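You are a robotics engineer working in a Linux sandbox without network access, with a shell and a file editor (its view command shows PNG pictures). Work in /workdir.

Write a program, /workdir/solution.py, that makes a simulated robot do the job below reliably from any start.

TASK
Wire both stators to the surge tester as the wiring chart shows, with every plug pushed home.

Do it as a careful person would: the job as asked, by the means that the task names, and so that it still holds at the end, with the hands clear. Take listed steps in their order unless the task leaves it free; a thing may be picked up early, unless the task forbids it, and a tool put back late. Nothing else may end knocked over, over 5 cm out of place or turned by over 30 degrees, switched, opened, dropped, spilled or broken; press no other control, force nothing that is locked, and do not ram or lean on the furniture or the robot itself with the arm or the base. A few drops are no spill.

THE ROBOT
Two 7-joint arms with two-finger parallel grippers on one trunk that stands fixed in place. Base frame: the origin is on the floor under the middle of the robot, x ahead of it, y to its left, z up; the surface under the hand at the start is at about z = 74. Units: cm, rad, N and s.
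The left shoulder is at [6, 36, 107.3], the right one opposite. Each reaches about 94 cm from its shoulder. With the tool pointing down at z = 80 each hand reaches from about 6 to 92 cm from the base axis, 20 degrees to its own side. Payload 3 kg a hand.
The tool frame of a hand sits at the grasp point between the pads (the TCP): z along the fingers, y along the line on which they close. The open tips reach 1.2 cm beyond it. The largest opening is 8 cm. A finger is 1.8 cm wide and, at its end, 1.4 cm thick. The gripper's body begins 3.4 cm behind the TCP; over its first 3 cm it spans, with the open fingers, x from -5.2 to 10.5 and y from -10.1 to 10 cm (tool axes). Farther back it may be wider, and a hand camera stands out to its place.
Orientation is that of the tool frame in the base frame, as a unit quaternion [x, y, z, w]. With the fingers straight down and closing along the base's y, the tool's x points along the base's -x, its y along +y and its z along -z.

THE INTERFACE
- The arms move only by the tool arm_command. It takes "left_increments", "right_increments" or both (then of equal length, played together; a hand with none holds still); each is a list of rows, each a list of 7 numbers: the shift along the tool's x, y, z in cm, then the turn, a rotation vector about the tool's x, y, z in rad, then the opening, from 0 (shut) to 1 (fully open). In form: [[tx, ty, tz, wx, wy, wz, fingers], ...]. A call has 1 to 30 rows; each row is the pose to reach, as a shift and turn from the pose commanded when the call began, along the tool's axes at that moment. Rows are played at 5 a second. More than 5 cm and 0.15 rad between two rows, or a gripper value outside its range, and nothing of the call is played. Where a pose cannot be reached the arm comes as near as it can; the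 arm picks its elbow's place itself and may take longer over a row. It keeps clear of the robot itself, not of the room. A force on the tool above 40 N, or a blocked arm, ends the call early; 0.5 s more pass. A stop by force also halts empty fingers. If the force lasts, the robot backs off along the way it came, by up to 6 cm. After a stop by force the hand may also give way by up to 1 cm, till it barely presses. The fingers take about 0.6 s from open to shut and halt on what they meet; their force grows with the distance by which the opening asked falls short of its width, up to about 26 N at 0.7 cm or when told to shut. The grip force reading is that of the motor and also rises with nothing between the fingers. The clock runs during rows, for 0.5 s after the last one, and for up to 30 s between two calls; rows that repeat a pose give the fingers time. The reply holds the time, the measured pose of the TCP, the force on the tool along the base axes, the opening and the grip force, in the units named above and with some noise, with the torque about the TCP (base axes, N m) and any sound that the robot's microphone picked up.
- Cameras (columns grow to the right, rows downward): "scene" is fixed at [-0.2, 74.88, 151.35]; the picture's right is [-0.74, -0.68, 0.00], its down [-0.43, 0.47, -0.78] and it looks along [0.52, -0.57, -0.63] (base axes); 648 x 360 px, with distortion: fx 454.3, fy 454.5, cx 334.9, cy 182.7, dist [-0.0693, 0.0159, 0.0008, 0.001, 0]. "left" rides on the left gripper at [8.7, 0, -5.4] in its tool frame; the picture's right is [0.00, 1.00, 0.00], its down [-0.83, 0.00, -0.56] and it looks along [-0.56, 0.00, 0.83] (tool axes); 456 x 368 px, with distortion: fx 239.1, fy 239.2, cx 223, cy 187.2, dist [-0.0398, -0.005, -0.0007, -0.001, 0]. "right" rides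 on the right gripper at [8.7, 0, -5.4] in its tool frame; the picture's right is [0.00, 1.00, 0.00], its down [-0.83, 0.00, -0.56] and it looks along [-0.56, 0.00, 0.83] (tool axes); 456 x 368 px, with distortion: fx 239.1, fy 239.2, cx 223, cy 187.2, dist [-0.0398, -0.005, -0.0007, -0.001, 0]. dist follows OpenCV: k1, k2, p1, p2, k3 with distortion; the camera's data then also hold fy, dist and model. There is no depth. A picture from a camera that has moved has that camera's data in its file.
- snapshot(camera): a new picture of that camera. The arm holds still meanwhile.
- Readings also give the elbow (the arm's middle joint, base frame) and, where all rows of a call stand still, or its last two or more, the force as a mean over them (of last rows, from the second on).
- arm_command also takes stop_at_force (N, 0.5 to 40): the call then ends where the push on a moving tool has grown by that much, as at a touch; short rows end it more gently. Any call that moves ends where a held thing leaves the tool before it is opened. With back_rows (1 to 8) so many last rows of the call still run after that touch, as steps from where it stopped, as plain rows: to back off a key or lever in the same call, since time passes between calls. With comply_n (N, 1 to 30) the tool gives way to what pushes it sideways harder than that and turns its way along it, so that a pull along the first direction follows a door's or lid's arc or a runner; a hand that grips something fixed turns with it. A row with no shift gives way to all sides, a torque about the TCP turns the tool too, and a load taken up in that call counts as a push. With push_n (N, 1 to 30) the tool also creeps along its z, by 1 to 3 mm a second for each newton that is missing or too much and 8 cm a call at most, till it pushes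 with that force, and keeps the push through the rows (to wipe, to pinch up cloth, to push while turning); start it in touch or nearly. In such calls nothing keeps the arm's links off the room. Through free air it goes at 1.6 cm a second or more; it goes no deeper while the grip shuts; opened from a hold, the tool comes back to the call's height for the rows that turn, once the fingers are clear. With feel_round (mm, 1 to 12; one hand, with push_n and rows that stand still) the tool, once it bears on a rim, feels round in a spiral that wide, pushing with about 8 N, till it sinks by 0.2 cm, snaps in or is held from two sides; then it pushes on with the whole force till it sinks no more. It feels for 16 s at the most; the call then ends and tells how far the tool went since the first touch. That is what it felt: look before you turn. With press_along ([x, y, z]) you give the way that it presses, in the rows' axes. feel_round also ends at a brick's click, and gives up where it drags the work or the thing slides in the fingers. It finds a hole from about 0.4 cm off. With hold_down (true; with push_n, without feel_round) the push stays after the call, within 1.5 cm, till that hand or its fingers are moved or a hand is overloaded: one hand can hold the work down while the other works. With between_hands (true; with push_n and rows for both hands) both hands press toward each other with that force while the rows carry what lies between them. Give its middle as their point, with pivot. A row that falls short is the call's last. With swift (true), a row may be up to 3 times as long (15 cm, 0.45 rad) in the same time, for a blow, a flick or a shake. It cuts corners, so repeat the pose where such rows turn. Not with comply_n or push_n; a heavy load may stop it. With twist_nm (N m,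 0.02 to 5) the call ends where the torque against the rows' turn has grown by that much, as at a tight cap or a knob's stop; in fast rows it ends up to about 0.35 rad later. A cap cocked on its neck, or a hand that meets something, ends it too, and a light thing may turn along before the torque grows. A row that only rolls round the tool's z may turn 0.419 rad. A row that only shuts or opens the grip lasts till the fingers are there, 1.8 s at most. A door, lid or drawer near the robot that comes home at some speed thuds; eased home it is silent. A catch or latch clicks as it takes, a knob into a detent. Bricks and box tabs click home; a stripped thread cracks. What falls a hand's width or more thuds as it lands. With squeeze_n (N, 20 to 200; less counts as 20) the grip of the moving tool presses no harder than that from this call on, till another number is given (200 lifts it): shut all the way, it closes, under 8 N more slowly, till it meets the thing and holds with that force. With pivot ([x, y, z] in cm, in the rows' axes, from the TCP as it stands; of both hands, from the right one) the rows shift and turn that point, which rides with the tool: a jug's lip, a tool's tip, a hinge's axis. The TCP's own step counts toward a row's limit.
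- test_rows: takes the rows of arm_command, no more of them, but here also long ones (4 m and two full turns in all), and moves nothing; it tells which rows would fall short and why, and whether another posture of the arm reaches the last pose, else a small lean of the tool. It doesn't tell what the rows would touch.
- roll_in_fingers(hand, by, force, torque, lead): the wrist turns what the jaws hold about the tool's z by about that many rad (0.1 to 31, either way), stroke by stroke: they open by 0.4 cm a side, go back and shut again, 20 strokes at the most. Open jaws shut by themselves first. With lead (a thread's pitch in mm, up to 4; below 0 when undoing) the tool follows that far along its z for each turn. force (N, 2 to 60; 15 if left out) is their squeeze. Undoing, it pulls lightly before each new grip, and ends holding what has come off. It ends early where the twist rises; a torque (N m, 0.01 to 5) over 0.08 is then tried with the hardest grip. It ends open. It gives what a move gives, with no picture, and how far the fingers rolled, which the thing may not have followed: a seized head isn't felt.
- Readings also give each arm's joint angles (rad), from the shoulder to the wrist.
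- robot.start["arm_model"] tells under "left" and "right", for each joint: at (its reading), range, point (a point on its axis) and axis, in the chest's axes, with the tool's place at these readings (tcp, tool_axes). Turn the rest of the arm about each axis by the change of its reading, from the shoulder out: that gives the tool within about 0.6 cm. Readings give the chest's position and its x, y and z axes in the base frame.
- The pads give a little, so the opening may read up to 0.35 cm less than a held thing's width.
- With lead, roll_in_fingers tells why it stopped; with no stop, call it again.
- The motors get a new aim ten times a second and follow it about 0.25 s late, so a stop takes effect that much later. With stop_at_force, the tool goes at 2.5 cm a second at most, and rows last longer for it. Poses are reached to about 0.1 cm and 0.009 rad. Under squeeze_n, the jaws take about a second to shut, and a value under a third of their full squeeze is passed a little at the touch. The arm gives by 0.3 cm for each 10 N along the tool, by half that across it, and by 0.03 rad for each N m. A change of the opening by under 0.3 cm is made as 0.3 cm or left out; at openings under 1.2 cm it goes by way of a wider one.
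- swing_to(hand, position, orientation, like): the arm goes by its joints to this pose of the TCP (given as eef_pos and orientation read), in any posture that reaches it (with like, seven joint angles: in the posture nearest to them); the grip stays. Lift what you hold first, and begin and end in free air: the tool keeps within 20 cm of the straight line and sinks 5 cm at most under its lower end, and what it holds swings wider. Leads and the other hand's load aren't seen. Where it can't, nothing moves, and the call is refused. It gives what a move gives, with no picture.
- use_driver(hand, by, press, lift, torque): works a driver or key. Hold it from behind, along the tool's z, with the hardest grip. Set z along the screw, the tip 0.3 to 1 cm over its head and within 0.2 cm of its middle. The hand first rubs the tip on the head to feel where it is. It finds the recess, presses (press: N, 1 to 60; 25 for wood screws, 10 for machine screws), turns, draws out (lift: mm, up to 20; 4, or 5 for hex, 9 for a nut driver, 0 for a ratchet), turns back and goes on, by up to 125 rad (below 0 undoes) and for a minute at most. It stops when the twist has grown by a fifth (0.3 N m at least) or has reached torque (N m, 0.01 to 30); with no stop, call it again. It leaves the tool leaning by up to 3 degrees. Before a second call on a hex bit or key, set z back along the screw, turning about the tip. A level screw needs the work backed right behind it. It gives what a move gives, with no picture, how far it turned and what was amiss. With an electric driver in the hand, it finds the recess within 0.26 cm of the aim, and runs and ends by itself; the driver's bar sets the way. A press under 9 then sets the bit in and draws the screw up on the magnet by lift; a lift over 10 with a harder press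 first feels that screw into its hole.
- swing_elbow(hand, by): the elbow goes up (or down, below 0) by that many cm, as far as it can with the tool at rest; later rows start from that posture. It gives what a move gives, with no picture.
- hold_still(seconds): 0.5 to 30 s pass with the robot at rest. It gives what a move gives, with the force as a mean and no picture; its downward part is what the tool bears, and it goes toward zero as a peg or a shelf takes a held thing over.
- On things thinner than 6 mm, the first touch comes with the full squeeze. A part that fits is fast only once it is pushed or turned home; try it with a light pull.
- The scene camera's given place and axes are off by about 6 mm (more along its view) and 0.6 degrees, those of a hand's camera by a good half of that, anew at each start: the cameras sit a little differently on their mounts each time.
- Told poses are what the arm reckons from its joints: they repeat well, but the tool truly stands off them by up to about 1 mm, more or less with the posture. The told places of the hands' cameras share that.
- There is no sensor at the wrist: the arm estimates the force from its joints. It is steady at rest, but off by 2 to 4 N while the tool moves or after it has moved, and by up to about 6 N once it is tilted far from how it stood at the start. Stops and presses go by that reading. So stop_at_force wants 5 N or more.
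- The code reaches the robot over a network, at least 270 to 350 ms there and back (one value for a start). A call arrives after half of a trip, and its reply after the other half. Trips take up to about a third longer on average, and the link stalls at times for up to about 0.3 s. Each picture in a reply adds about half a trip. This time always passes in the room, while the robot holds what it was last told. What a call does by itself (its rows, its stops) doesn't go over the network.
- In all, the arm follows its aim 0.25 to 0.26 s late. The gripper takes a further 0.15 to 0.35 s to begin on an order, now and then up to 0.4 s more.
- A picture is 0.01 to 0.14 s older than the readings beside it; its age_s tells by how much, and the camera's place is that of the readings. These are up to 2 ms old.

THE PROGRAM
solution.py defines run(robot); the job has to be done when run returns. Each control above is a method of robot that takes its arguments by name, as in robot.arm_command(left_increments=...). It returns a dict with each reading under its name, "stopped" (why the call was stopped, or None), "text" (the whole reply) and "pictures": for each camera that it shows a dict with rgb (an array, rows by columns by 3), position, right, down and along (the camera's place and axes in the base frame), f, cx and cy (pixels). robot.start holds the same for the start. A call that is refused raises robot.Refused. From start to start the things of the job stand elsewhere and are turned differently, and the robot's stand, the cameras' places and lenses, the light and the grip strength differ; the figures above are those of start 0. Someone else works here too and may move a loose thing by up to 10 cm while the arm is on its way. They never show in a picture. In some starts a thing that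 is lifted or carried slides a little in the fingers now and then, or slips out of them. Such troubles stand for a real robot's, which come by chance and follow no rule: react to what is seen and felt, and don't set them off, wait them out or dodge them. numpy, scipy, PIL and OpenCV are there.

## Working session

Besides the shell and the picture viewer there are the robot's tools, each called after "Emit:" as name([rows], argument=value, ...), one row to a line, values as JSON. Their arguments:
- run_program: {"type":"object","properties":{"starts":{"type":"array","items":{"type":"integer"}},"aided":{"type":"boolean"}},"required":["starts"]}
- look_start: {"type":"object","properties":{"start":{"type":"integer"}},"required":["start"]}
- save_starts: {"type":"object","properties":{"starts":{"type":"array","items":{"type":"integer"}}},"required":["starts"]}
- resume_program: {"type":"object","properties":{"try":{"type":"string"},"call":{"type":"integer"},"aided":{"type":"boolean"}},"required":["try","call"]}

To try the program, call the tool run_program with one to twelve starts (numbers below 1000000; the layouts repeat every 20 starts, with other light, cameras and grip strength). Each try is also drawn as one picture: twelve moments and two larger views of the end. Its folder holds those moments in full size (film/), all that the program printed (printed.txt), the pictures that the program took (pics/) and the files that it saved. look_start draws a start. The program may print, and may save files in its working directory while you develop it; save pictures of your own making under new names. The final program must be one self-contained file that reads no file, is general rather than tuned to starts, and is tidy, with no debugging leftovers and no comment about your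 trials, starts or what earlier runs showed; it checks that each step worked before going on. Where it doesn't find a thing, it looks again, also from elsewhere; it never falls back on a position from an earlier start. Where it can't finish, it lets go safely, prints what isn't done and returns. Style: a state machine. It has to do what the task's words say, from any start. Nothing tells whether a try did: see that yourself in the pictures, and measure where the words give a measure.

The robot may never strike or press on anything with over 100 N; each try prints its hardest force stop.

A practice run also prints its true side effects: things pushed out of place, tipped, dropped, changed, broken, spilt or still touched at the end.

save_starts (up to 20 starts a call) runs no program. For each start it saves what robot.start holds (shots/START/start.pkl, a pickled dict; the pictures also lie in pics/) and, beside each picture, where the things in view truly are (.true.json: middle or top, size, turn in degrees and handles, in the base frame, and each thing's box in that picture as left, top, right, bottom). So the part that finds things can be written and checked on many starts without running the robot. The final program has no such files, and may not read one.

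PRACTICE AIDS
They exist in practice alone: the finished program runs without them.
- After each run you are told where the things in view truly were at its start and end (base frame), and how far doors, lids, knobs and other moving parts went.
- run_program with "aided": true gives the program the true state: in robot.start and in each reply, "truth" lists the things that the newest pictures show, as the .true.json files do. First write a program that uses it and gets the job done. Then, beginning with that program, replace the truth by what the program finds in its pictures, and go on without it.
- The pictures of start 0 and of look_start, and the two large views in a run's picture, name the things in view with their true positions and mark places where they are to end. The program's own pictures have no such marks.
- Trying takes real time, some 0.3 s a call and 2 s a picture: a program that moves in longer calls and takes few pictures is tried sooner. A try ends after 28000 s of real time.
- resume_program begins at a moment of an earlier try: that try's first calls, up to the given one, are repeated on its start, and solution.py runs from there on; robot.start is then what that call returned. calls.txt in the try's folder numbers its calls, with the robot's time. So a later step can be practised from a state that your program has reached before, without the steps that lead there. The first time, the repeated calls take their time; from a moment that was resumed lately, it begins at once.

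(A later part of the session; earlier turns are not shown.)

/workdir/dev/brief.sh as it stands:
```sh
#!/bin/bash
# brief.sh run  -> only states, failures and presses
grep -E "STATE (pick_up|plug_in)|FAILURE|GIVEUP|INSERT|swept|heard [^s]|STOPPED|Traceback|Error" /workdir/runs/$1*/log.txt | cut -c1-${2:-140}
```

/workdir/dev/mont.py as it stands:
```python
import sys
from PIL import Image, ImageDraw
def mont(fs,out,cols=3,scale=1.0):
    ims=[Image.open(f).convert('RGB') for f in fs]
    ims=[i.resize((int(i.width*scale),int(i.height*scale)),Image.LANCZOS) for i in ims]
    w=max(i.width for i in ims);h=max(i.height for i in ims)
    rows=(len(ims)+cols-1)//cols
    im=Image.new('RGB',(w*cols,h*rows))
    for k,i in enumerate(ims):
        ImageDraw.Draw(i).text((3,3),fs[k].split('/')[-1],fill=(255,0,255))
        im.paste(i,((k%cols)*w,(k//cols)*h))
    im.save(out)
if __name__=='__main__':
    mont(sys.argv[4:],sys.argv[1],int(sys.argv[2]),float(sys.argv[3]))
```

```bash
cd /workdir; for s in 20 25; do echo == $s; dev/brief.sh 020_start$s 150; done
```

```text
== 20
33 69 STATE pick_up (0, 0, 'red') right back 0.3 cost 0.0 [ 58.06 -24.29  75.4 ] z [ 0.  0. -1.]
75 152 STATE plug_in (0, 0, 'red')
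89 180    INSERT (0, 0, 'red') miss [0. 0. 0.] depth 1.83 True F [2.5 2.9 6.1] ([59.0, 13.3, 80.1], 0)
92 187 STATE plug_in (0, 0, 'red')
106 214    INSERT (0, 0, 'red') miss [0. 0. 0.] depth 1.79 True F [ 1.7 -3.4  1.8] ([51.1, 12.9, 81.1], 2)
112 225 STATE pick_up (1, 4, 'red') left back 0.3 cost 0.0 [40.08 25.37 75.4 ] z [ 0.  0. -1.]
158 313 STATE plug_in (1, 4, 'red')
173 342    swept 2
181 359    INSERT (1, 4, 'red') miss [0. 0. 0.] depth 1.80 True F [ 3.6 -1.4  2.4] ([59.1, 9.5, 80.1], 1)
184 367 STATE plug_in (1, 4, 'red')
200 396    INSERT (1, 4, 'red') miss [0. 0. 0.] depth 1.88 True F [3.2 2.9 0. ] ([51.1, -3.6, 81.1], 0)
206 408 STATE pick_up (2, 1, 'yellow') left back 0.3 cost 1.1 [61.42 21.9  75.56] z [ 0.05 -0.2  -0.98]
250 495 STATE plug_in (2, 1, 'yellow')
265 525    swept 2
273 543    INSERT (2, 1, 'yellow') miss [0. 0. 0.] depth 1.59 False F [1.3 3.4 4. ] ([59.0, 5.7, 80.3], 1)
287 573    swept 2.5
293 586    INSERT (2, 1, 'yellow') miss [0. 0. 0.] depth 1.83 True F [5.4 4.9 3.3] ([59.0, 5.7, 80.1], 0)
296 594 STATE plug_in (2, 1, 'yellow')
309 620    swept 2
315 634    INSERT (2, 1, 'yellow') miss [0. 0. 0.] depth 1.83 True F [ 3.7 -1.1  1.4] ([51.0, 9.0, 81.1], 0)
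321 646 STATE pick_up (4, 2, 'blue') left back 0.3 cost 0.0 [45.94 22.21 75.4 ] z [ 0.  0. -1.]
359 723 STATE plug_in (4, 2, 'blue')
373 751    swept 2
378 760    INSERT (4, 2, 'blue') miss [0. 0. 0.] depth 0.17 False F [1.2 1.  0.6] None
391 784    INSERT (4, 2, 'blue') miss [0. 0. 0.] depth 1.77 True F [1.6 2.9 2.8] None
394 791 STATE plug_in (4, 2, 'blue')
410 823    INSERT (4, 2, 'blue') miss [0. 0. 0.] depth 1.79 True F [ 4.6 -2.9  2.5] ([51.1, 5.2, 81.1], 1)
416 834 STATE pick_up (5, 6, 'blue') right back 0.3 cost 0.2 [ 68.35 -22.86  75.56] z [-0.04  0.2  -0.98]
457 916 STATE plug_in (5, 6, 'blue')
470 943    swept 2
477 958    INSERT (5, 6, 'blue') miss [0. 0. 0.] depth 1.81 True F [ 2.8 -1.1  6.2] ([59.1, -5.7, 80.1], 1)
480 965 STATE plug_in (5, 6, 'blue')
496 995    INSERT (5, 6, 'blue') miss [0. 0. 0.] depth 1.81 True F [ 2.7  3.6 -0.7] ([51.2, -11.2, 81.1], 0)
502 1007 STATE pick_up (6, 3, 'green') left back 0.3 cost 0.2 [57.56 22.7  75.56] z [ 0.02 -0.21 -0.98]
547 1095 STATE plug_in (6, 3, 'green')
561 1121    INSERT (6, 3, 'green') miss [0. 0. 0.] depth 1.83 True F [2.6 0.3 3.2] None
564 1128 STATE plug_in (6, 3, 'green')
581 1160    swept 2
587 1173    INSERT (6, 3, 'green') miss [0. 0. 0.] depth 1.78 True F [ 4.7 -2.7  0.7] None
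593 1185 STATE pick_up (7, 7, 'green') right back 0.3 cost 0.0 [ 37.87 -27.97  75.4 ] z [ 0.  0. -1.]
632 1264 STATE plug_in (7, 7, 'green')
646 1293    INSERT (7, 7, 'green') miss [0. 0. 0.] depth 1.78 True F [ 3.6 -4.5  5.4] None
649 1300 STATE plug_in (7, 7, 'green')
664 1326    INSERT (7, 7, 'green') miss [0. 0. 0.] depth -0.02 False F [-0.5  0.6  0.2] None
678 1352    INSERT (7, 7, 'green') miss [0. 0. 0.] depth 1.77 True F [ 3.2  3.8 -0.4] None
684 1363 STATE pick_up (3, 5, 'yellow') right back 0.3 cost 0.0 [ 49.54 -28.02  75.4 ] z [ 0.  0. -1.]
725 1443 STATE plug_in (3, 5, 'yellow')
738 1470    swept 2
747 1492    INSERT (3, 5, 'yellow') miss [0. 0. 0.] depth 1.59 False F [ 3.2 -1.2  5.6] ([59.1, 1.9, 80.4], 1)
759 1518    swept 2.5
766 1533    INSERT (3, 5, 'yellow') miss [0. 0. 0.] depth 1.83 True F [ 4.  -3.5  2.7] ([59.0, 1.9, 80.1], 1)
769 1541 STATE plug_in (3, 5, 'yellow')
783 1567    INSERT (3, 5, 'yellow') miss [0. 0. 0.] depth 1.89 True F [ 3.2  2.9 -0.6] ([51.1, -7.3, 81.1], 1)
== 25
33 71 STATE pick_up (0, 0, 'red') right back 0.3 cost 0.0 [ 68.08 -28.21  75.4 ] z [ 0.  0. -1.]
70 146 STATE plug_in (0, 0, 'red')
84 174    INSERT (0, 0, 'red') miss [0. 0. 0.] depth 1.81 True F [4.8 2.  8.4] ([69.0, 12.9, 80.1], 0)
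87 181 STATE plug_in (0, 0, 'red')
101 209    swept 2
109 226    INSERT (0, 0, 'red') miss [0. 0. 0.] depth 1.82 True F [ 2.1 -2.9 -0.5] ([60.4, 13.9, 81.1], 0)
115 236 STATE pick_up (1, 4, 'red') left back 0.3 cost 0.0 [44.21 22.79 75.4 ] z [ 0.  0. -1.]
156 317 STATE plug_in (1, 4, 'red')
172 346    INSERT (1, 4, 'red') miss [0. 0. 0.] depth 1.81 True F [ 5.3 -2.1  7.3] ([68.9, 9.1, 80.1], 1)
175 354 STATE plug_in (1, 4, 'red')
189 379    INSERT (1, 4, 'red') miss [0. 0. 0.] depth 1.77 True F [1.4 2.5 5. ] ([60.4, -2.5, 81.1], 0)
195 391 STATE pick_up (2, 1, 'yellow') right back 0.3 cost 0.2 [ 55.97 -22.61  75.56] z [-0.03  0.21 -0.98]
235 470 STATE plug_in (2, 1, 'yellow')
249 497    INSERT (2, 1, 'yellow') miss [0. 0. 0.] depth 1.81 True F [1.9 2.2 7.3] ([68.7, 5.3, 80.1], 0)
252 504 STATE plug_in (2, 1, 'yellow')
266 531    swept 2
274 547    INSERT (2, 1, 'yellow') miss [0. 0. 0.] depth 1.83 True F [ 2.3 -3.5  5.1] ([60.4, 10.1, 81.1], 1)
280 559 STATE pick_up (4, 2, 'blue') right back 0.3 cost 0.0 [ 73.14 -28.44  75.4 ] z [ 0.  0. -1.]
303 604    FAILURE the hanging plug could not be gripped
334 660 STATE plug_in (4, 2, 'blue')
348 687    INSERT (4, 2, 'blue') miss [0. 0. 0.] depth 1.83 True F [ 2.9 -0.6  7.6] ([68.3, -2.3, 80.1], 1)
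351 695 STATE plug_in (4, 2, 'blue')
367 724    INSERT (4, 2, 'blue') miss [0. 0. 0.] depth 1.81 True F [ 3.1 -3.5  5.6] ([60.4, 6.3, 81.1], 0)
373 735 STATE pick_up (5, 6, 'blue') left back 0.3 cost 0.2 [56.89 23.56 75.56] z [-0.1  -0.18 -0.98]
423 825    FAILURE the hanging plug could not be gripped
450 870 STATE plug_in (5, 6, 'blue')
464 897    INSERT (5, 6, 'blue') miss [0. 0. 0.] depth 1.79 True F [ 3.4 -2.1  7.9] None
467 904 STATE plug_in (5, 6, 'blue')
482 933    INSERT (5, 6, 'blue') miss [0. 0. 0.] depth 1.77 True F [3.2 2.  0.4] None
488 944 STATE pick_up (6, 3, 'green') right back 0.3 cost 0.0 [ 47.93 -23.08  75.4 ] z [ 0.  0. -1.]
534 1032 STATE plug_in (6, 3, 'green')
549 1060    INSERT (6, 3, 'green') miss [0. 0. 0.] depth 1.79 True F [6.  0.6 5.1] None
552 1067 STATE plug_in (6, 3, 'green')
566 1094    swept 2
572 1108    INSERT (6, 3, 'green') miss [0. 0. 0.] depth 1.81 True F [ 3.  -2.4  4.1] None
578 1119 STATE pick_up (3, 5, 'yellow') left back 0.3 cost 0.2 [79.11 24.07 75.56] z [ 0.08 -0.19 -0.98]
625 1204    FAILURE the hanging plug could not be gripped
638 1227 STATE plug_in (3, 5, 'yellow')
651 1254    swept 2
657 1269    INSERT (3, 5, 'yellow') miss [0. 0. 0.] depth 1.55 False F [1.2 2.1 6.4] ([68.5, 1.5, 80.4], 0)
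669 1295    swept 2.5
676 1310    INSERT (3, 5, 'yellow') miss [0. 0. 0.] depth 1.78 True F [2.4 0.2 8. ] ([68.5, 1.5, 80.1], 0)
679 1317 STATE plug_in (3, 5, 'yellow')
692 1344    swept 2
700 1359    INSERT (3, 5, 'yellow') miss [0. 0. 0.] depth 1.83 True F [3.9 2.7 1.6] ([60.4, -6.3, 81.1], 1)
706 1370 STATE pick_up (7, 7, 'green') left back 4.5 cost 2.3 [71.22 28.06 75.2 ] z [ 0.  0. -1.]
733 1429    FAILURE the hanging plug could not be taken
741 1450 STATE pick_up (7, 7, 'green') left back 4.5 cost 2.0 [56.32 25.82 75.2 ] z [ 0.  0. -1.]
768 1508    FAILURE the hanging plug could not be taken
776 1529 STATE pick_up (7, 7, 'green') left back 4.5 cost 2.1 [65.45 25.01 75.2 ] z [ 0.  0. -1.]
803 1588    FAILURE the hanging plug could not be taken
811 1609 STATE pick_up (7, 7, 'green') left back 4.5 cost 2.0 [59.36 25.45 75.2 ] z [ 0.  0. -1.]
838 1668    FAILURE the hanging plug could not be taken
846 1688 STATE pick_up (7, 7, 'green') left back 4.5 cost 1.9 [53.34 25.59 75.2 ] z [ 0.  0. -1.]
873 1746    FAILURE the hanging plug could not be taken
881 1767 STATE pick_up (7, 7, 'green') left back 4.5 cost 1.9 [62.52 25.63 75.2 ] z [ 0.  0. -1.]
908 1826    FAILURE the hanging plug could not be taken
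916 1847 STATE pick_up (7, 7, 'green') left back 4.5 cost 1.9 [56.46 25.27 75.2 ] z [ 0.  0. -1.]
943 1905    FAILURE the hanging plug could not be taken
951 1926 STATE pick_up (7, 7, 'green') left back 4.5 cost 2.0 [50.26 25.48 75.2 ] z [ 0.  0. -1.]
978 1984    FAILURE the hanging plug could not be taken
986 2005 STATE pick_up (7, 7, 'green') left back 4.5 cost 2.0 [59.56 25.34 75.2 ] z [ 0.  0. -1.]
991 2016    STOPPED stopped in row 1 (left hand): the force on the tool passed its limit at 40 N (the readings None
991 2016    FAILURE stopped in row 1 (left hand): the force on the tool passed its limit at 40 N (the readings are from 
997 2024 STATE pick_up (7, 7, 'green') left back 4.5 cost 2.0 [59.7  25.41 75.2 ] z [ 0.  0. -1.]
1024 2082    FAILURE the hanging plug could not be taken
1032 2103 STATE pick_up (7, 7, 'green') left back 4.5 cost 2.0 [50.45 25.3  75.2 ] z [ 0.  0. -1.]
1059 2162    FAILURE the hanging plug could not be taken
1067 2183 STATE pick_up (7, 7, 'green') left back 4.5 cost 1.9 [59.5  25.43 75.2 ] z [ 0.  0. -1.]
1094 2241    FAILURE the hanging plug could not be taken
1102 2262 STATE pick_up (7, 7, 'green') left back 4.5 cost 2.0 [53.48 25.29 75.2 ] z [ 0.  0. -1.]
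1129 2320    FAILURE the hanging plug could not be taken
1137 2342 STATE pick_up (7, 7, 'green') left back 4.5 cost 2.0 [62.53 25.37 75.2 ] z [ 0.  0. -1.]
1164 2400    FAILURE the hanging plug could not be taken
1172 2421 STATE pick_up (7, 7, 'green') left back 4.5 cost 1.9 [56.52 25.39 75.2 ] z [ 0.  0. -1.]
1199 2479    FAILURE the hanging plug could not be taken
1207 2500 STATE pick_up (7, 7, 'green') left back 4.5 cost 1.9 [50.42 25.46 75.2 ] z [ 0.  0. -1.]
1234 2559    FAILURE the hanging plug could not be taken
1242 2580 STATE pick_up (7, 7, 'green') left back 4.5 cost 1.9 [59.46 25.66 75.2 ] z [ 0.  0. -1.]
1269 2638    FAILURE the hanging plug could not be taken
1277 2659 STATE pick_up (7, 7, 'green') left back 4.5 cost 1.9 [53.3  25.61 75.2 ] z [ 0.  0. -1.]
1304 2716    FAILURE the hanging plug could not be taken
1312 2737 STATE pick_up (7, 7, 'green') left back 4.5 cost 2.0 [62.59 25.31 75.2 ] z [ 0.  0. -1.]
1339 2796    FAILURE the hanging plug could not be taken
1347 2817 STATE pick_up (7, 7, 'green') left back 4.5 cost 2.0 [56.61 25.41 75.2 ] z [ 0.  0. -1.]
1374 2875    FAILURE the hanging plug could not be taken
1382 2896 STATE pick_up (7, 7, 'green') left back 4.5 cost 2.0 [50.24 25.78 75.2 ] z [ 0.  0. -1.]
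1409 2955 GIVEUP the hanging plug could not be taken
```

View /workdir/runs/020_start20/film.png

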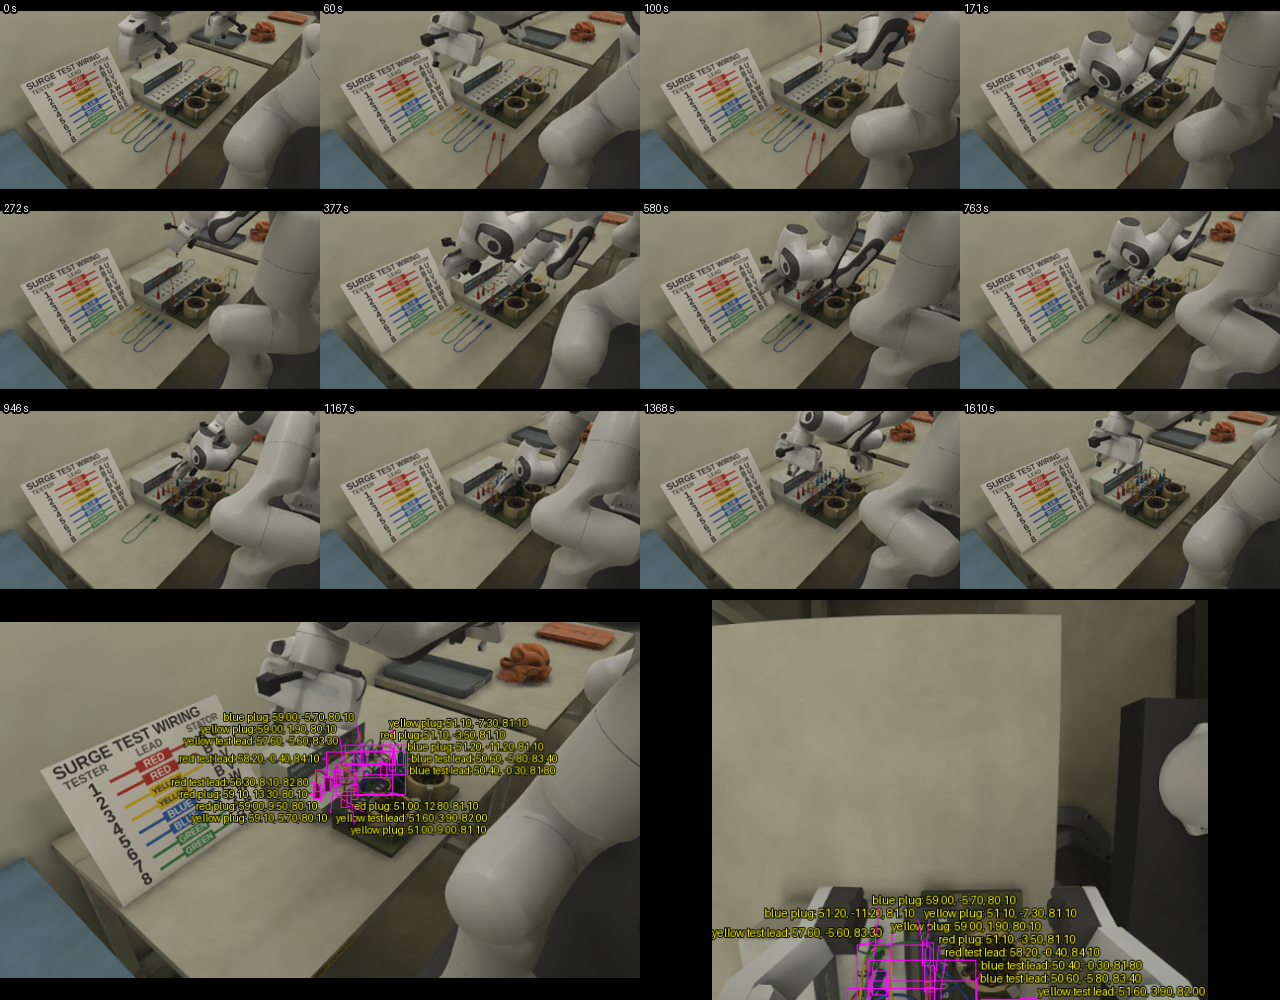

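```bash
cd /workdir; awk '$1>=700 && $1<=775' runs/020_start25/log.txt | cut -c1-170 | grep -v " pic "; awk '$1>=981 && $1<=997' runs/020_start25/log.txt | cut -c1-170; ls runs/020_start25/pics | head -5; cat dev/pics.py
```

```text
700 1359    INSERT (3, 5, 'yellow') miss [0. 0. 0.] depth 1.83 True F [3.9 2.7 1.6] ([60.4, -6.3, 81.1], 1)
701 1360    grip right 2.4 -> 2.41 0.1 [59.99 -6.41 82.4 ] F [-0.6  0.9  0.9]
702 1365 STATE take_stock None
703 1366 STATE choose_lead None
706 1370    free left green 42 [67.41 25.71 74.64] 0.81
706 1370 STATE pick_up (7, 7, 'green') left back 4.5 cost 2.3 [71.22 28.06 75.2 ] z [ 0.  0. -1.]
711 1382    grip left 0 -> 0.32 32.1 [71.41 28.07 75.24] F [0.6 0.8 1.7]
711 1382 STATE hang_up (7, 7, 'green')
713 1391 STATE take_hanging (7, 7, 'green')
715 1393    hanging None None
717 1396    hanging None None
720 1403    hanging None None
722 1406    hanging None None
725 1412    hanging None None
727 1415    hanging None None
730 1422    hanging None None
732 1425    hanging None None
733 1429    FAILURE the hanging plug could not be taken
733 1429 STATE lay_down (7, 7, 'green')
736 1444    feel left [-0. -0. -5.] False at [56.37 25.61 75.98] F [-0.8 -0.3 -1.7]
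737 1445    grip left 4 -> 4.03 0.0 [56.37 25.6  76.  ] F [-0.8 -0.4 -1.4]
737 1445 STATE choose_lead (7, 7, 'green')
741 1450    free left green 41 [57.17 21.41 74.63] 0.81
741 1450    free left green 41 [55.26 21.1  74.65] 0.74
741 1450 STATE pick_up (7, 7, 'green') left back 4.5 cost 2.0 [56.32 25.82 75.2 ] z [ 0.  0. -1.]
746 1461    grip left 0 -> 0.32 32.4 [56.45 25.92 75.23] F [-2.5  0.5  1. ]
746 1461 STATE hang_up (7, 7, 'green')
748 1470 STATE take_hanging (7, 7, 'green')
750 1472    hanging None None
752 1476    hanging None None
755 1482    hanging None None
757 1485    hanging None None
760 1491    hanging None None
762 1494    hanging None None
765 1501    hanging None None
767 1504    hanging None None
768 1508    FAILURE the hanging plug could not be taken
768 1508 STATE lay_down (7, 7, 'green')
771 1523    feel left [-0. -0. -5.] False at [65.32 25.5  75.99] F [-1.1  1.4  0.6]
772 1524    grip left 4 -> 4.03 0.1 [65.32 25.5  75.99] F [-1.   1.5  0.9]
772 1524 STATE choose_lead (7, 7, 'green')
981 1998    feel left [-0. -0. -5.] False at [59.47 25.5  75.95] F [-0.7  0.8  0.5]
982 2000    grip left 4 -> 4.03 0.1 [59.48 25.49 75.97] F [-0.6  0.7  0.9]
982 2000 STATE choose_lead (7, 7, 'green')
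985 2005    pic c985_left
986 2005    pic c986_right
986 2005 STATE pick_up (7, 7, 'green') left back 4.5 cost 2.0 [59.56 25.34 75.2 ] z [ 0.  0. -1.]
988 2010    pic c988_left
991 2016    STOPPED stopped in row 1 (left hand): the force on the tool passed its limit at 40 N (the readings None
991 2016    FAILURE stopped in row 1 (left hand): the force on the tool passed its limit at 40 N (the readings are from 
991 2016 STATE take_stock (7, 7, 'green')
993 2019    grip left 2.4 -> 2.41 0.2 [59.63 25.59 75.2 ] F [-2.9 -0.6 -1. ]
993 2019 STATE choose_lead (7, 7, 'green')
996 2024    pic c996_left
997 2024    pic c997_right
997 2024    free left green 42 [59.5  20.98 74.62] 0.71
997 2024    free left green 42 [61.66 21.39 74.64] 0.91
997 2024 STATE pick_up (7, 7, 'green') left back 4.5 cost 2.0 [59.7  25.41 75.2 ] z [ 0.  0. -1.]
000_left.json
000_left.png
000_right.json
000_right.png
000_scene.json
"""pics.py RUN out cols scale call... : montage of the pictures taken at these log call numbers (nearest)"""
import sys,glob,re
sys.path.insert(0,'/workdir/dev')
from mont import mont
def table(run):
    d=glob.glob('/workdir/runs/%s*'%run)[0]
    names=re.findall(r'pic c(\d+)_(\w+)',open(d+'/log.txt').read())
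    fs=sorted(glob.glob(d+'/pics/*.png'),key=lambda f:int(f.split('/')[-1].split('_')[0]))
    fs=fs[len(fs)-len(names):]
    return {int(n):f for (n,h),f in zip(names,fs)}
if __name__=='__main__':
    t=table(sys.argv[1]); fs=[t[min(t,key=lambda k:abs(k-int(c)))] for c in sys.argv[5:]]
    print(fs); mont(fs,sys.argv[2],int(sys.argv[3]),float(sys.argv[4]))
```

```bash
cd /workdir; for s in 30 31; do echo == $s; dev/brief.sh 020_start$s 130; done
```

```text
== 30
33 68 STATE pick_up (0, 0, 'red') right back 0.3 cost 0.0 [ 53.18 -23.82  75.4 ] z [ 0.  0. -1.]
73 146 STATE plug_in (0, 0, 'red')
87 173    INSERT (0, 0, 'red') miss [0. 0. 0.] depth 1.80 True F [0.2 2.4 4.6] ([54.1, 13.4, 80.1], 1)
90 181 STATE plug_in (0, 0, 'red')
106 210    INSERT (0, 0, 'red') miss [0. 0. 0.] depth 1.79 True F [ 1.6 -4.3 -3.1] ([44.6, 14.2, 81.1], 1)
112 220 STATE pick_up (2, 1, 'yellow') left back 0.3 cost 0.4 [57.3  23.69 75.4 ] z [ 0.  0. -1.]
133 262    FAILURE the hanging plug could not be gripped
162 316 STATE plug_in (2, 1, 'yellow')
177 343    INSERT (2, 1, 'yellow') miss [0. 0. 0.] depth 1.79 True F [2.5 0.7 5.7] ([54.0, 5.8, 80.1], 1)
180 351 STATE plug_in (2, 1, 'yellow')
194 378    INSERT (2, 1, 'yellow') miss [0. 0. 0.] depth 1.80 True F [ 2.8 -4.6 -4.6] ([44.7, 10.4, 81.1], 1)
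200 389 STATE pick_up (4, 2, 'blue') left back 0.3 cost 0.0 [41.71 26.53 75.4 ] z [ 0.  0. -1.]
236 464 STATE plug_in (4, 2, 'blue')
250 491    INSERT (4, 2, 'blue') miss [0. 0. 0.] depth 1.83 True F [0.8 3.1 2. ] None
253 498 STATE plug_in (4, 2, 'blue')
267 524    INSERT (4, 2, 'blue') miss [0. 0. 0.] depth 1.78 True F [ 1.3 -4.9  0.1] None
273 536 STATE pick_up (1, 4, 'red') left back 6.5 cost 1.9 [39.58 34.59 75.2 ] z [ 0.  0. -1.]
310 609    FAILURE the hanging plug could not be gripped
322 626    FAILURE the hanging plug could not be gripped
334 644    FAILURE the hanging plug could not be gripped
395 747    FAILURE the hanging plug could not be taken
401 766    STOPPED stopped in row 6 (right hand): the held thing left the tool; the commanded pose is now the None
401 766    FAILURE stopped in row 6 (right hand): the held thing left the tool; the commanded pose is now the measured 
405 769 STATE pick_up (1, 4, 'red') right back 0.3 cost 1.2 [ 55.43 -19.48  75.69] z [-0.07  0.5  -0.87]
408 780    FAILURE a lead could not be picked up
412 789 STATE pick_up (5, 6, 'blue') right back 0.3 cost 0.0 [ 61.6  -25.74  75.4 ] z [ 0.  0. -1.]
452 868 STATE plug_in (5, 6, 'blue')
466 895    INSERT (5, 6, 'blue') miss [0. 0. 0.] depth 1.80 True F [ 3.4 -4.8  5.7] ([53.8, -5.6, 80.1], 1)
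469 902 STATE plug_in (5, 6, 'blue')
483 928    INSERT (5, 6, 'blue') miss [0. 0. 0.] depth 1.82 True F [-0.6  3.1 -2.5] ([45.6, -9.7, 81.1], 2)
489 940 STATE pick_up (6, 3, 'green') left back 0.3 cost 0.0 [50.19 25.03 75.4 ] z [ 0.  0. -1.]
508 980    FAILURE the hanging plug could not be gripped
539 1036 STATE plug_in (6, 3, 'green')
553 1062    INSERT (6, 3, 'green') miss [0. 0. 0.] depth 1.80 True F [0.9 1.3 0.9] None
556 1070 STATE plug_in (6, 3, 'green')
569 1096    swept 2
577 1112    INSERT (6, 3, 'green') miss [0. 0. 0.] depth 1.77 True F [ 6.  -6.8 -2. ] None
583 1124 STATE pick_up (1, 4, 'red') right back -0.5 cost 1.5 [ 56.79 -35.67  75.4 ] z [ 0.  0. -1.]
615 1184    FAILURE the hanging plug could not be gripped
684 1275    FAILURE the hanging plug could not be gripped
709 1307    FAILURE the hanging plug could not be gripped
720 1319    FAILURE the hanging plug could not be gripped
753 1361    FAILURE the hanging plug could not be gripped
764 1373    FAILURE the hanging plug could not be gripped
792 1408    FAILURE the hanging plug could not be taken
800 1431 STATE pick_up (1, 4, 'red') right back 0.3 cost 0.0 [ 54.1 -49.7  75.4] z [ 0.  0. -1.]
858 1536    FAILURE the hanging plug could not be gripped
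877 1564    FAILURE the hanging plug could not be gripped
901 1600    FAILURE the hanging plug could not be gripped
925 1636    FAILURE the hanging plug could not be gripped
949 1672    FAILURE the hanging plug could not be gripped
973 1707    FAILURE the hanging plug could not be gripped
979 1715    FAILURE the hanging plug could not be taken
987 1736 STATE pick_up (1, 4, 'red') left back 0.3 cost 0.0 [42.53 28.47 75.4 ] z [ 0.  0. -1.]
989 1745    FAILURE a lead could not be picked up
993 1754 STATE pick_up (1, 4, 'red') left back 0.3 cost 0.0 [45.92 45.93 75.4 ] z [ 0.  0. -1.]
1012 1802    FAILURE the hanging plug could not be gripped
1023 1820    FAILURE the hanging plug could not be gripped
1034 1838    FAILURE the hanging plug could not be gripped
1091 1936    FAILURE the hanging plug could not be taken
1099 1957 STATE pick_up (1, 4, 'red') left back 0.3 cost 0.0 [35.73 26.19 75.4 ] z [ 0.  0. -1.]
1117 1996    FAILURE the hanging plug could not be gripped
1129 2014 GIVEUP the hanging plug could not be gripped
== 31
33 69 STATE pick_up (0, 0, 'red') right back 0.3 cost 0.0 [ 68.69 -30.95  75.4 ] z [ 0.  0. -1.]
54 110    FAILURE the hanging plug could not be gripped
86 166 STATE plug_in (0, 0, 'red')
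100 193    INSERT (0, 0, 'red') miss [0. 0. 0.] depth 1.84 True F [2.6 4.1 8.6] ([75.0, 7.9, 80.1], 0)
103 200 STATE plug_in (0, 0, 'red')
117 226    INSERT (0, 0, 'red') miss [0. 0. 0.] depth 1.78 True F [ 1.6 -4.6  6.4] ([65.4, 8.9, 81.1], 0)
123 237 STATE pick_up (2, 1, 'yellow') left back 0.3 cost 0.0 [80.88 19.69 75.4 ] z [ 0.  0. -1.]
162 315 STATE plug_in (2, 1, 'yellow')
176 342    INSERT (2, 1, 'yellow') miss [0. 0. 0.] depth 1.84 True F [0.6 0.7 6.4] ([74.8, 0.3, 80.1], 1)
179 349 STATE plug_in (2, 1, 'yellow')
193 375    INSERT (2, 1, 'yellow') miss [0. 0. 0.] depth 1.83 True F [ 1.3 -3.2  5.1] ([65.4, 5.1, 81.1], 1)
199 387 STATE pick_up (3, 5, 'yellow') right back 0.3 cost 0.2 [ 60.13 -27.78  75.56] z [ 0.03  0.21 -0.98]
250 477    FAILURE the hanging plug could not be gripped
264 501 STATE plug_in (3, 5, 'yellow')
278 528    INSERT (3, 5, 'yellow') miss [0. 0. 0.] depth 1.83 True F [ 1.7 -1.1  7.4] ([74.6, -3.5, 80.1], 0)
281 536 STATE plug_in (3, 5, 'yellow')
295 561    INSERT (3, 5, 'yellow') miss [0. 0. 0.] depth 1.80 True F [2.8 0.8 5.3] ([65.4, -11.3, 81.1], 1)
301 573 STATE pick_up (4, 2, 'blue') right back 0.3 cost 0.2 [ 82.59 -28.56  75.56] z [-0.01  0.21 -0.98]
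344 656 STATE plug_in (4, 2, 'blue')
358 682    INSERT (4, 2, 'blue') miss [0. 0. 0.] depth 1.82 True F [2.2 0.5 7.9] ([74.5, -7.3, 80.1], 1)
361 690 STATE plug_in (4, 2, 'blue')
374 716    swept 2
381 730    INSERT (4, 2, 'blue') miss [0. 0. 0.] depth 1.79 True F [-1.5 -0.4  7. ] ([65.4, 1.3, 81.1], 1)
387 742 STATE pick_up (6, 3, 'green') left back 0.3 cost 0.0 [73.27 23.79 75.4 ] z [ 0.  0. -1.]
426 817 STATE plug_in (6, 3, 'green')
441 845    INSERT (6, 3, 'green') miss [0. 0. 0.] depth 1.84 True F [-0.1 -0.7  6.7] None
444 852 STATE plug_in (6, 3, 'green')
459 880    swept 2
465 894    INSERT (6, 3, 'green') miss [0. 0. 0.] depth 1.82 True F [ 0.4 -3.6  5.9] None
471 905 STATE pick_up (7, 7, 'green') right back 0.3 cost 0.0 [ 52.85 -34.26  75.4 ] z [ 0.  0. -1.]
516 990 STATE plug_in (7, 7, 'green')
531 1018    INSERT (7, 7, 'green') miss [0. 0. 0.] depth 1.83 True F [0.6 0.3 6.5] None
534 1026 STATE plug_in (7, 7, 'green')
548 1053    swept 2
555 1068    INSERT (7, 7, 'green') miss [0. 0. 0.] depth 1.82 True F [-0.2 -1.7  8.8] None
561 1080 STATE pick_up (1, 4, 'red') left back 0.3 cost 0.0 [49.73 23.64 75.4 ] z [ 0.  0. -1.]
616 1179 STATE plug_in (1, 4, 'red')
630 1206    INSERT (1, 4, 'red') miss [0. 0. 0.] depth 1.85 True F [ 0.3 -1.3  8.1] ([74.9, 4.1, 80.1], 1)
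633 1214 STATE plug_in (1, 4, 'red')
648 1241    INSERT (1, 4, 'red') miss [0. 0. 0.] depth 1.81 True F [-0.4  0.8  5.9] ([65.4, -7.5, 81.1], 1)
654 1252 STATE pick_up (5, 6, 'blue') left back 0.3 cost 0.0 [57.81 21.82 75.4 ] z [ 0.  0. -1.]
694 1330 STATE plug_in (5, 6, 'blue')
709 1360    swept 2
715 1373    INSERT (5, 6, 'blue') miss [0. 0. 0.] depth 1.84 True F [ 1.7 -2.5  8.2] None
717 1378    STOPPED stopped in row 9 (left hand): the force on the tool passed its limit at 54 N (the readings None
717 1378    FAILURE stopped in row 9 (left hand): the force on the tool passed its limit at 54 N (the readings are from 
718 1379 STATE plug_in (5, 6, 'blue')
719 1381    STOPPED stopped in row 5 (right hand): the force on the tool passed its limit at 40 N (the reading None
719 1381    FAILURE stopped in row 5 (right hand): the force on the tool passed its limit at 40 N (the readings are from
720 1382 STATE plug_in (5, 6, 'blue')
721 1384    STOPPED stopped in row 3 (right hand): the force on the tool passed its limit at 42 N (the reading None
721 1384    FAILURE stopped in row 3 (right hand): the force on the tool passed its limit at 42 N (the readings are from
722 1385 STATE plug_in (5, 6, 'blue')
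723 1386    STOPPED stopped in row 2 (right hand): the force on the tool passed its limit at 40 N (the reading None
723 1386    FAILURE stopped in row 2 (right hand): the force on the tool passed its limit at 40 N (the readings are from
724 1388 STATE plug_in (5, 6, 'blue')
725 1389    STOPPED stopped in row 3 (right hand): the force on the tool passed its limit at 40 N (the reading None
725 1389    FAILURE stopped in row 3 (right hand): the force on the tool passed its limit at 40 N (the readings are from
726 1390 STATE plug_in (5, 6, 'blue')
727 1392    STOPPED stopped in row 2 (left hand): the force on the tool passed its limit at 40 N (the readings None
727 1392    FAILURE stopped in row 2 (left hand): the force on the tool passed its limit at 40 N (the readings are from 
728 1393 STATE plug_in (5, 6, 'blue')
729 1394    STOPPED stopped in row 2 (left hand): the force on the tool passed its limit at 40 N (the readings None
729 1394    FAILURE stopped in row 2 (left hand): the force on the tool passed its limit at 40 N (the readings are from 
730 1396 STATE plug_in (5, 6, 'blue')
731 1397    STOPPED stopped in row 2 (left hand): the force on the tool passed its limit at 40 N (the readings None
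731 1397    FAILURE stopped in row 2 (left hand): the force on the tool passed its limit at 40 N (the readings are from 
732 1398 STATE plug_in (5, 6, 'blue')
733 1399    STOPPED stopped in row 2 (left hand): the force on the tool passed its limit at 40 N (the readings None
733 1399    FAILURE stopped in row 2 (left hand): the force on the tool passed its limit at 40 N (the readings are from 
734 1401 STATE plug_in (5, 6, 'blue')
737 1404    STOPPED stopped in row 3 (right hand): the force on the tool passed its limit at 43 N (the reading None
737 1404    FAILURE stopped in row 3 (right hand): the force on the tool passed its limit at 43 N (the readings are from
738 1405 STATE plug_in (5, 6, 'blue')
741 1409    STOPPED stopped in row 3 (right hand): the force on the tool passed its limit at 40 N (the reading None
741 1409    FAILURE stopped in row 3 (right hand): the force on the tool passed its limit at 40 N (the readings are from
742 1410 STATE plug_in (5, 6, 'blue')
745 1413    STOPPED stopped in row 3 (right hand): the force on the tool passed its limit at 40 N (the reading None
745 1413    FAILURE stopped in row 3 (right hand): the force on the tool passed its limit at 40 N (the readings are from
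746 1415 STATE plug_in (5, 6, 'blue')
749 1418    STOPPED stopped in row 3 (right hand): the force on the tool passed its limit at 40 N (the reading None
749 1418    FAILURE stopped in row 3 (right hand): the force on the tool passed its limit at 40 N (the readings are from
750 1419 STATE plug_in (5, 6, 'blue')
753 1423    STOPPED stopped in row 4 (right hand): the force on the tool passed its limit at 40 N (the reading None
753 1423    FAILURE stopped in row 4 (right hand): the force on the tool passed its limit at 40 N (the readings are from
754 1424 STATE plug_in (5, 6, 'blue')
757 1428    STOPPED stopped in row 5 (right hand): the force on the tool passed its limit at 40 N (the reading None
757 1428    FAILURE stopped in row 5 (right hand): the force on the tool passed its limit at 40 N (the readings are from
758 1429 STATE plug_in (5, 6, 'blue')
761 1434    STOPPED stopped in row 6 (right hand): the force on the tool passed its limit at 40 N (the reading None
761 1434    FAILURE stopped in row 6 (right hand): the force on the tool passed its limit at 40 N (the readings are from
762 1435 STATE plug_in (5, 6, 'blue')
767 1441    STOPPED stopped in row 3 (right hand): the force on the tool passed its limit at 45 N (the reading None
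767 1441    FAILURE stopped in row 3 (right hand): the force on the tool passed its limit at 45 N (the readings are from
768 1443 STATE plug_in (5, 6, 'blue')
779 1458    FAILURE a plug would not go in
783 1467    STOPPED stopped in row 5 (left hand): the force on the tool passed its limit at 40 N (the readings None
783 1467    FAILURE stopped in row 5 (left hand): the force on the tool passed its limit at 40 N (the readings are from 
787 1474    STOPPED stopped in row 6 (left hand): the force on the tool changed by as much as was asked; the c 8
790 1478    FAILURE a plug could not be pulled out
795 1488    STOPPED stopped in row 7 (left hand): the force on the tool changed by as much as was asked; the c 8
798 1493 GIVEUP a plug could not be pulled out
```

```bash
cd /workdir; python3 dev/pics.py 020_start25 dev/m.png 3 1 705 708 715 720 725 730 740 743 750
```

```text
['/workdir/runs/020_start25/pics/767_left.png', '/workdir/runs/020_start25/pics/770_left.png', '/workdir/runs/020_start25/pics/777_right.png', '/workdir/runs/020_start25/pics/782_right.png', '/workdir/runs/020_start25/pics/787_right.png', '/workdir/runs/020_start25/pics/793_right.png', '/workdir/runs/020_start25/pics/803_left.png', '/workdir/runs/020_start25/pics/806_left.png', '/workdir/runs/020_start25/pics/813_right.png']
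```

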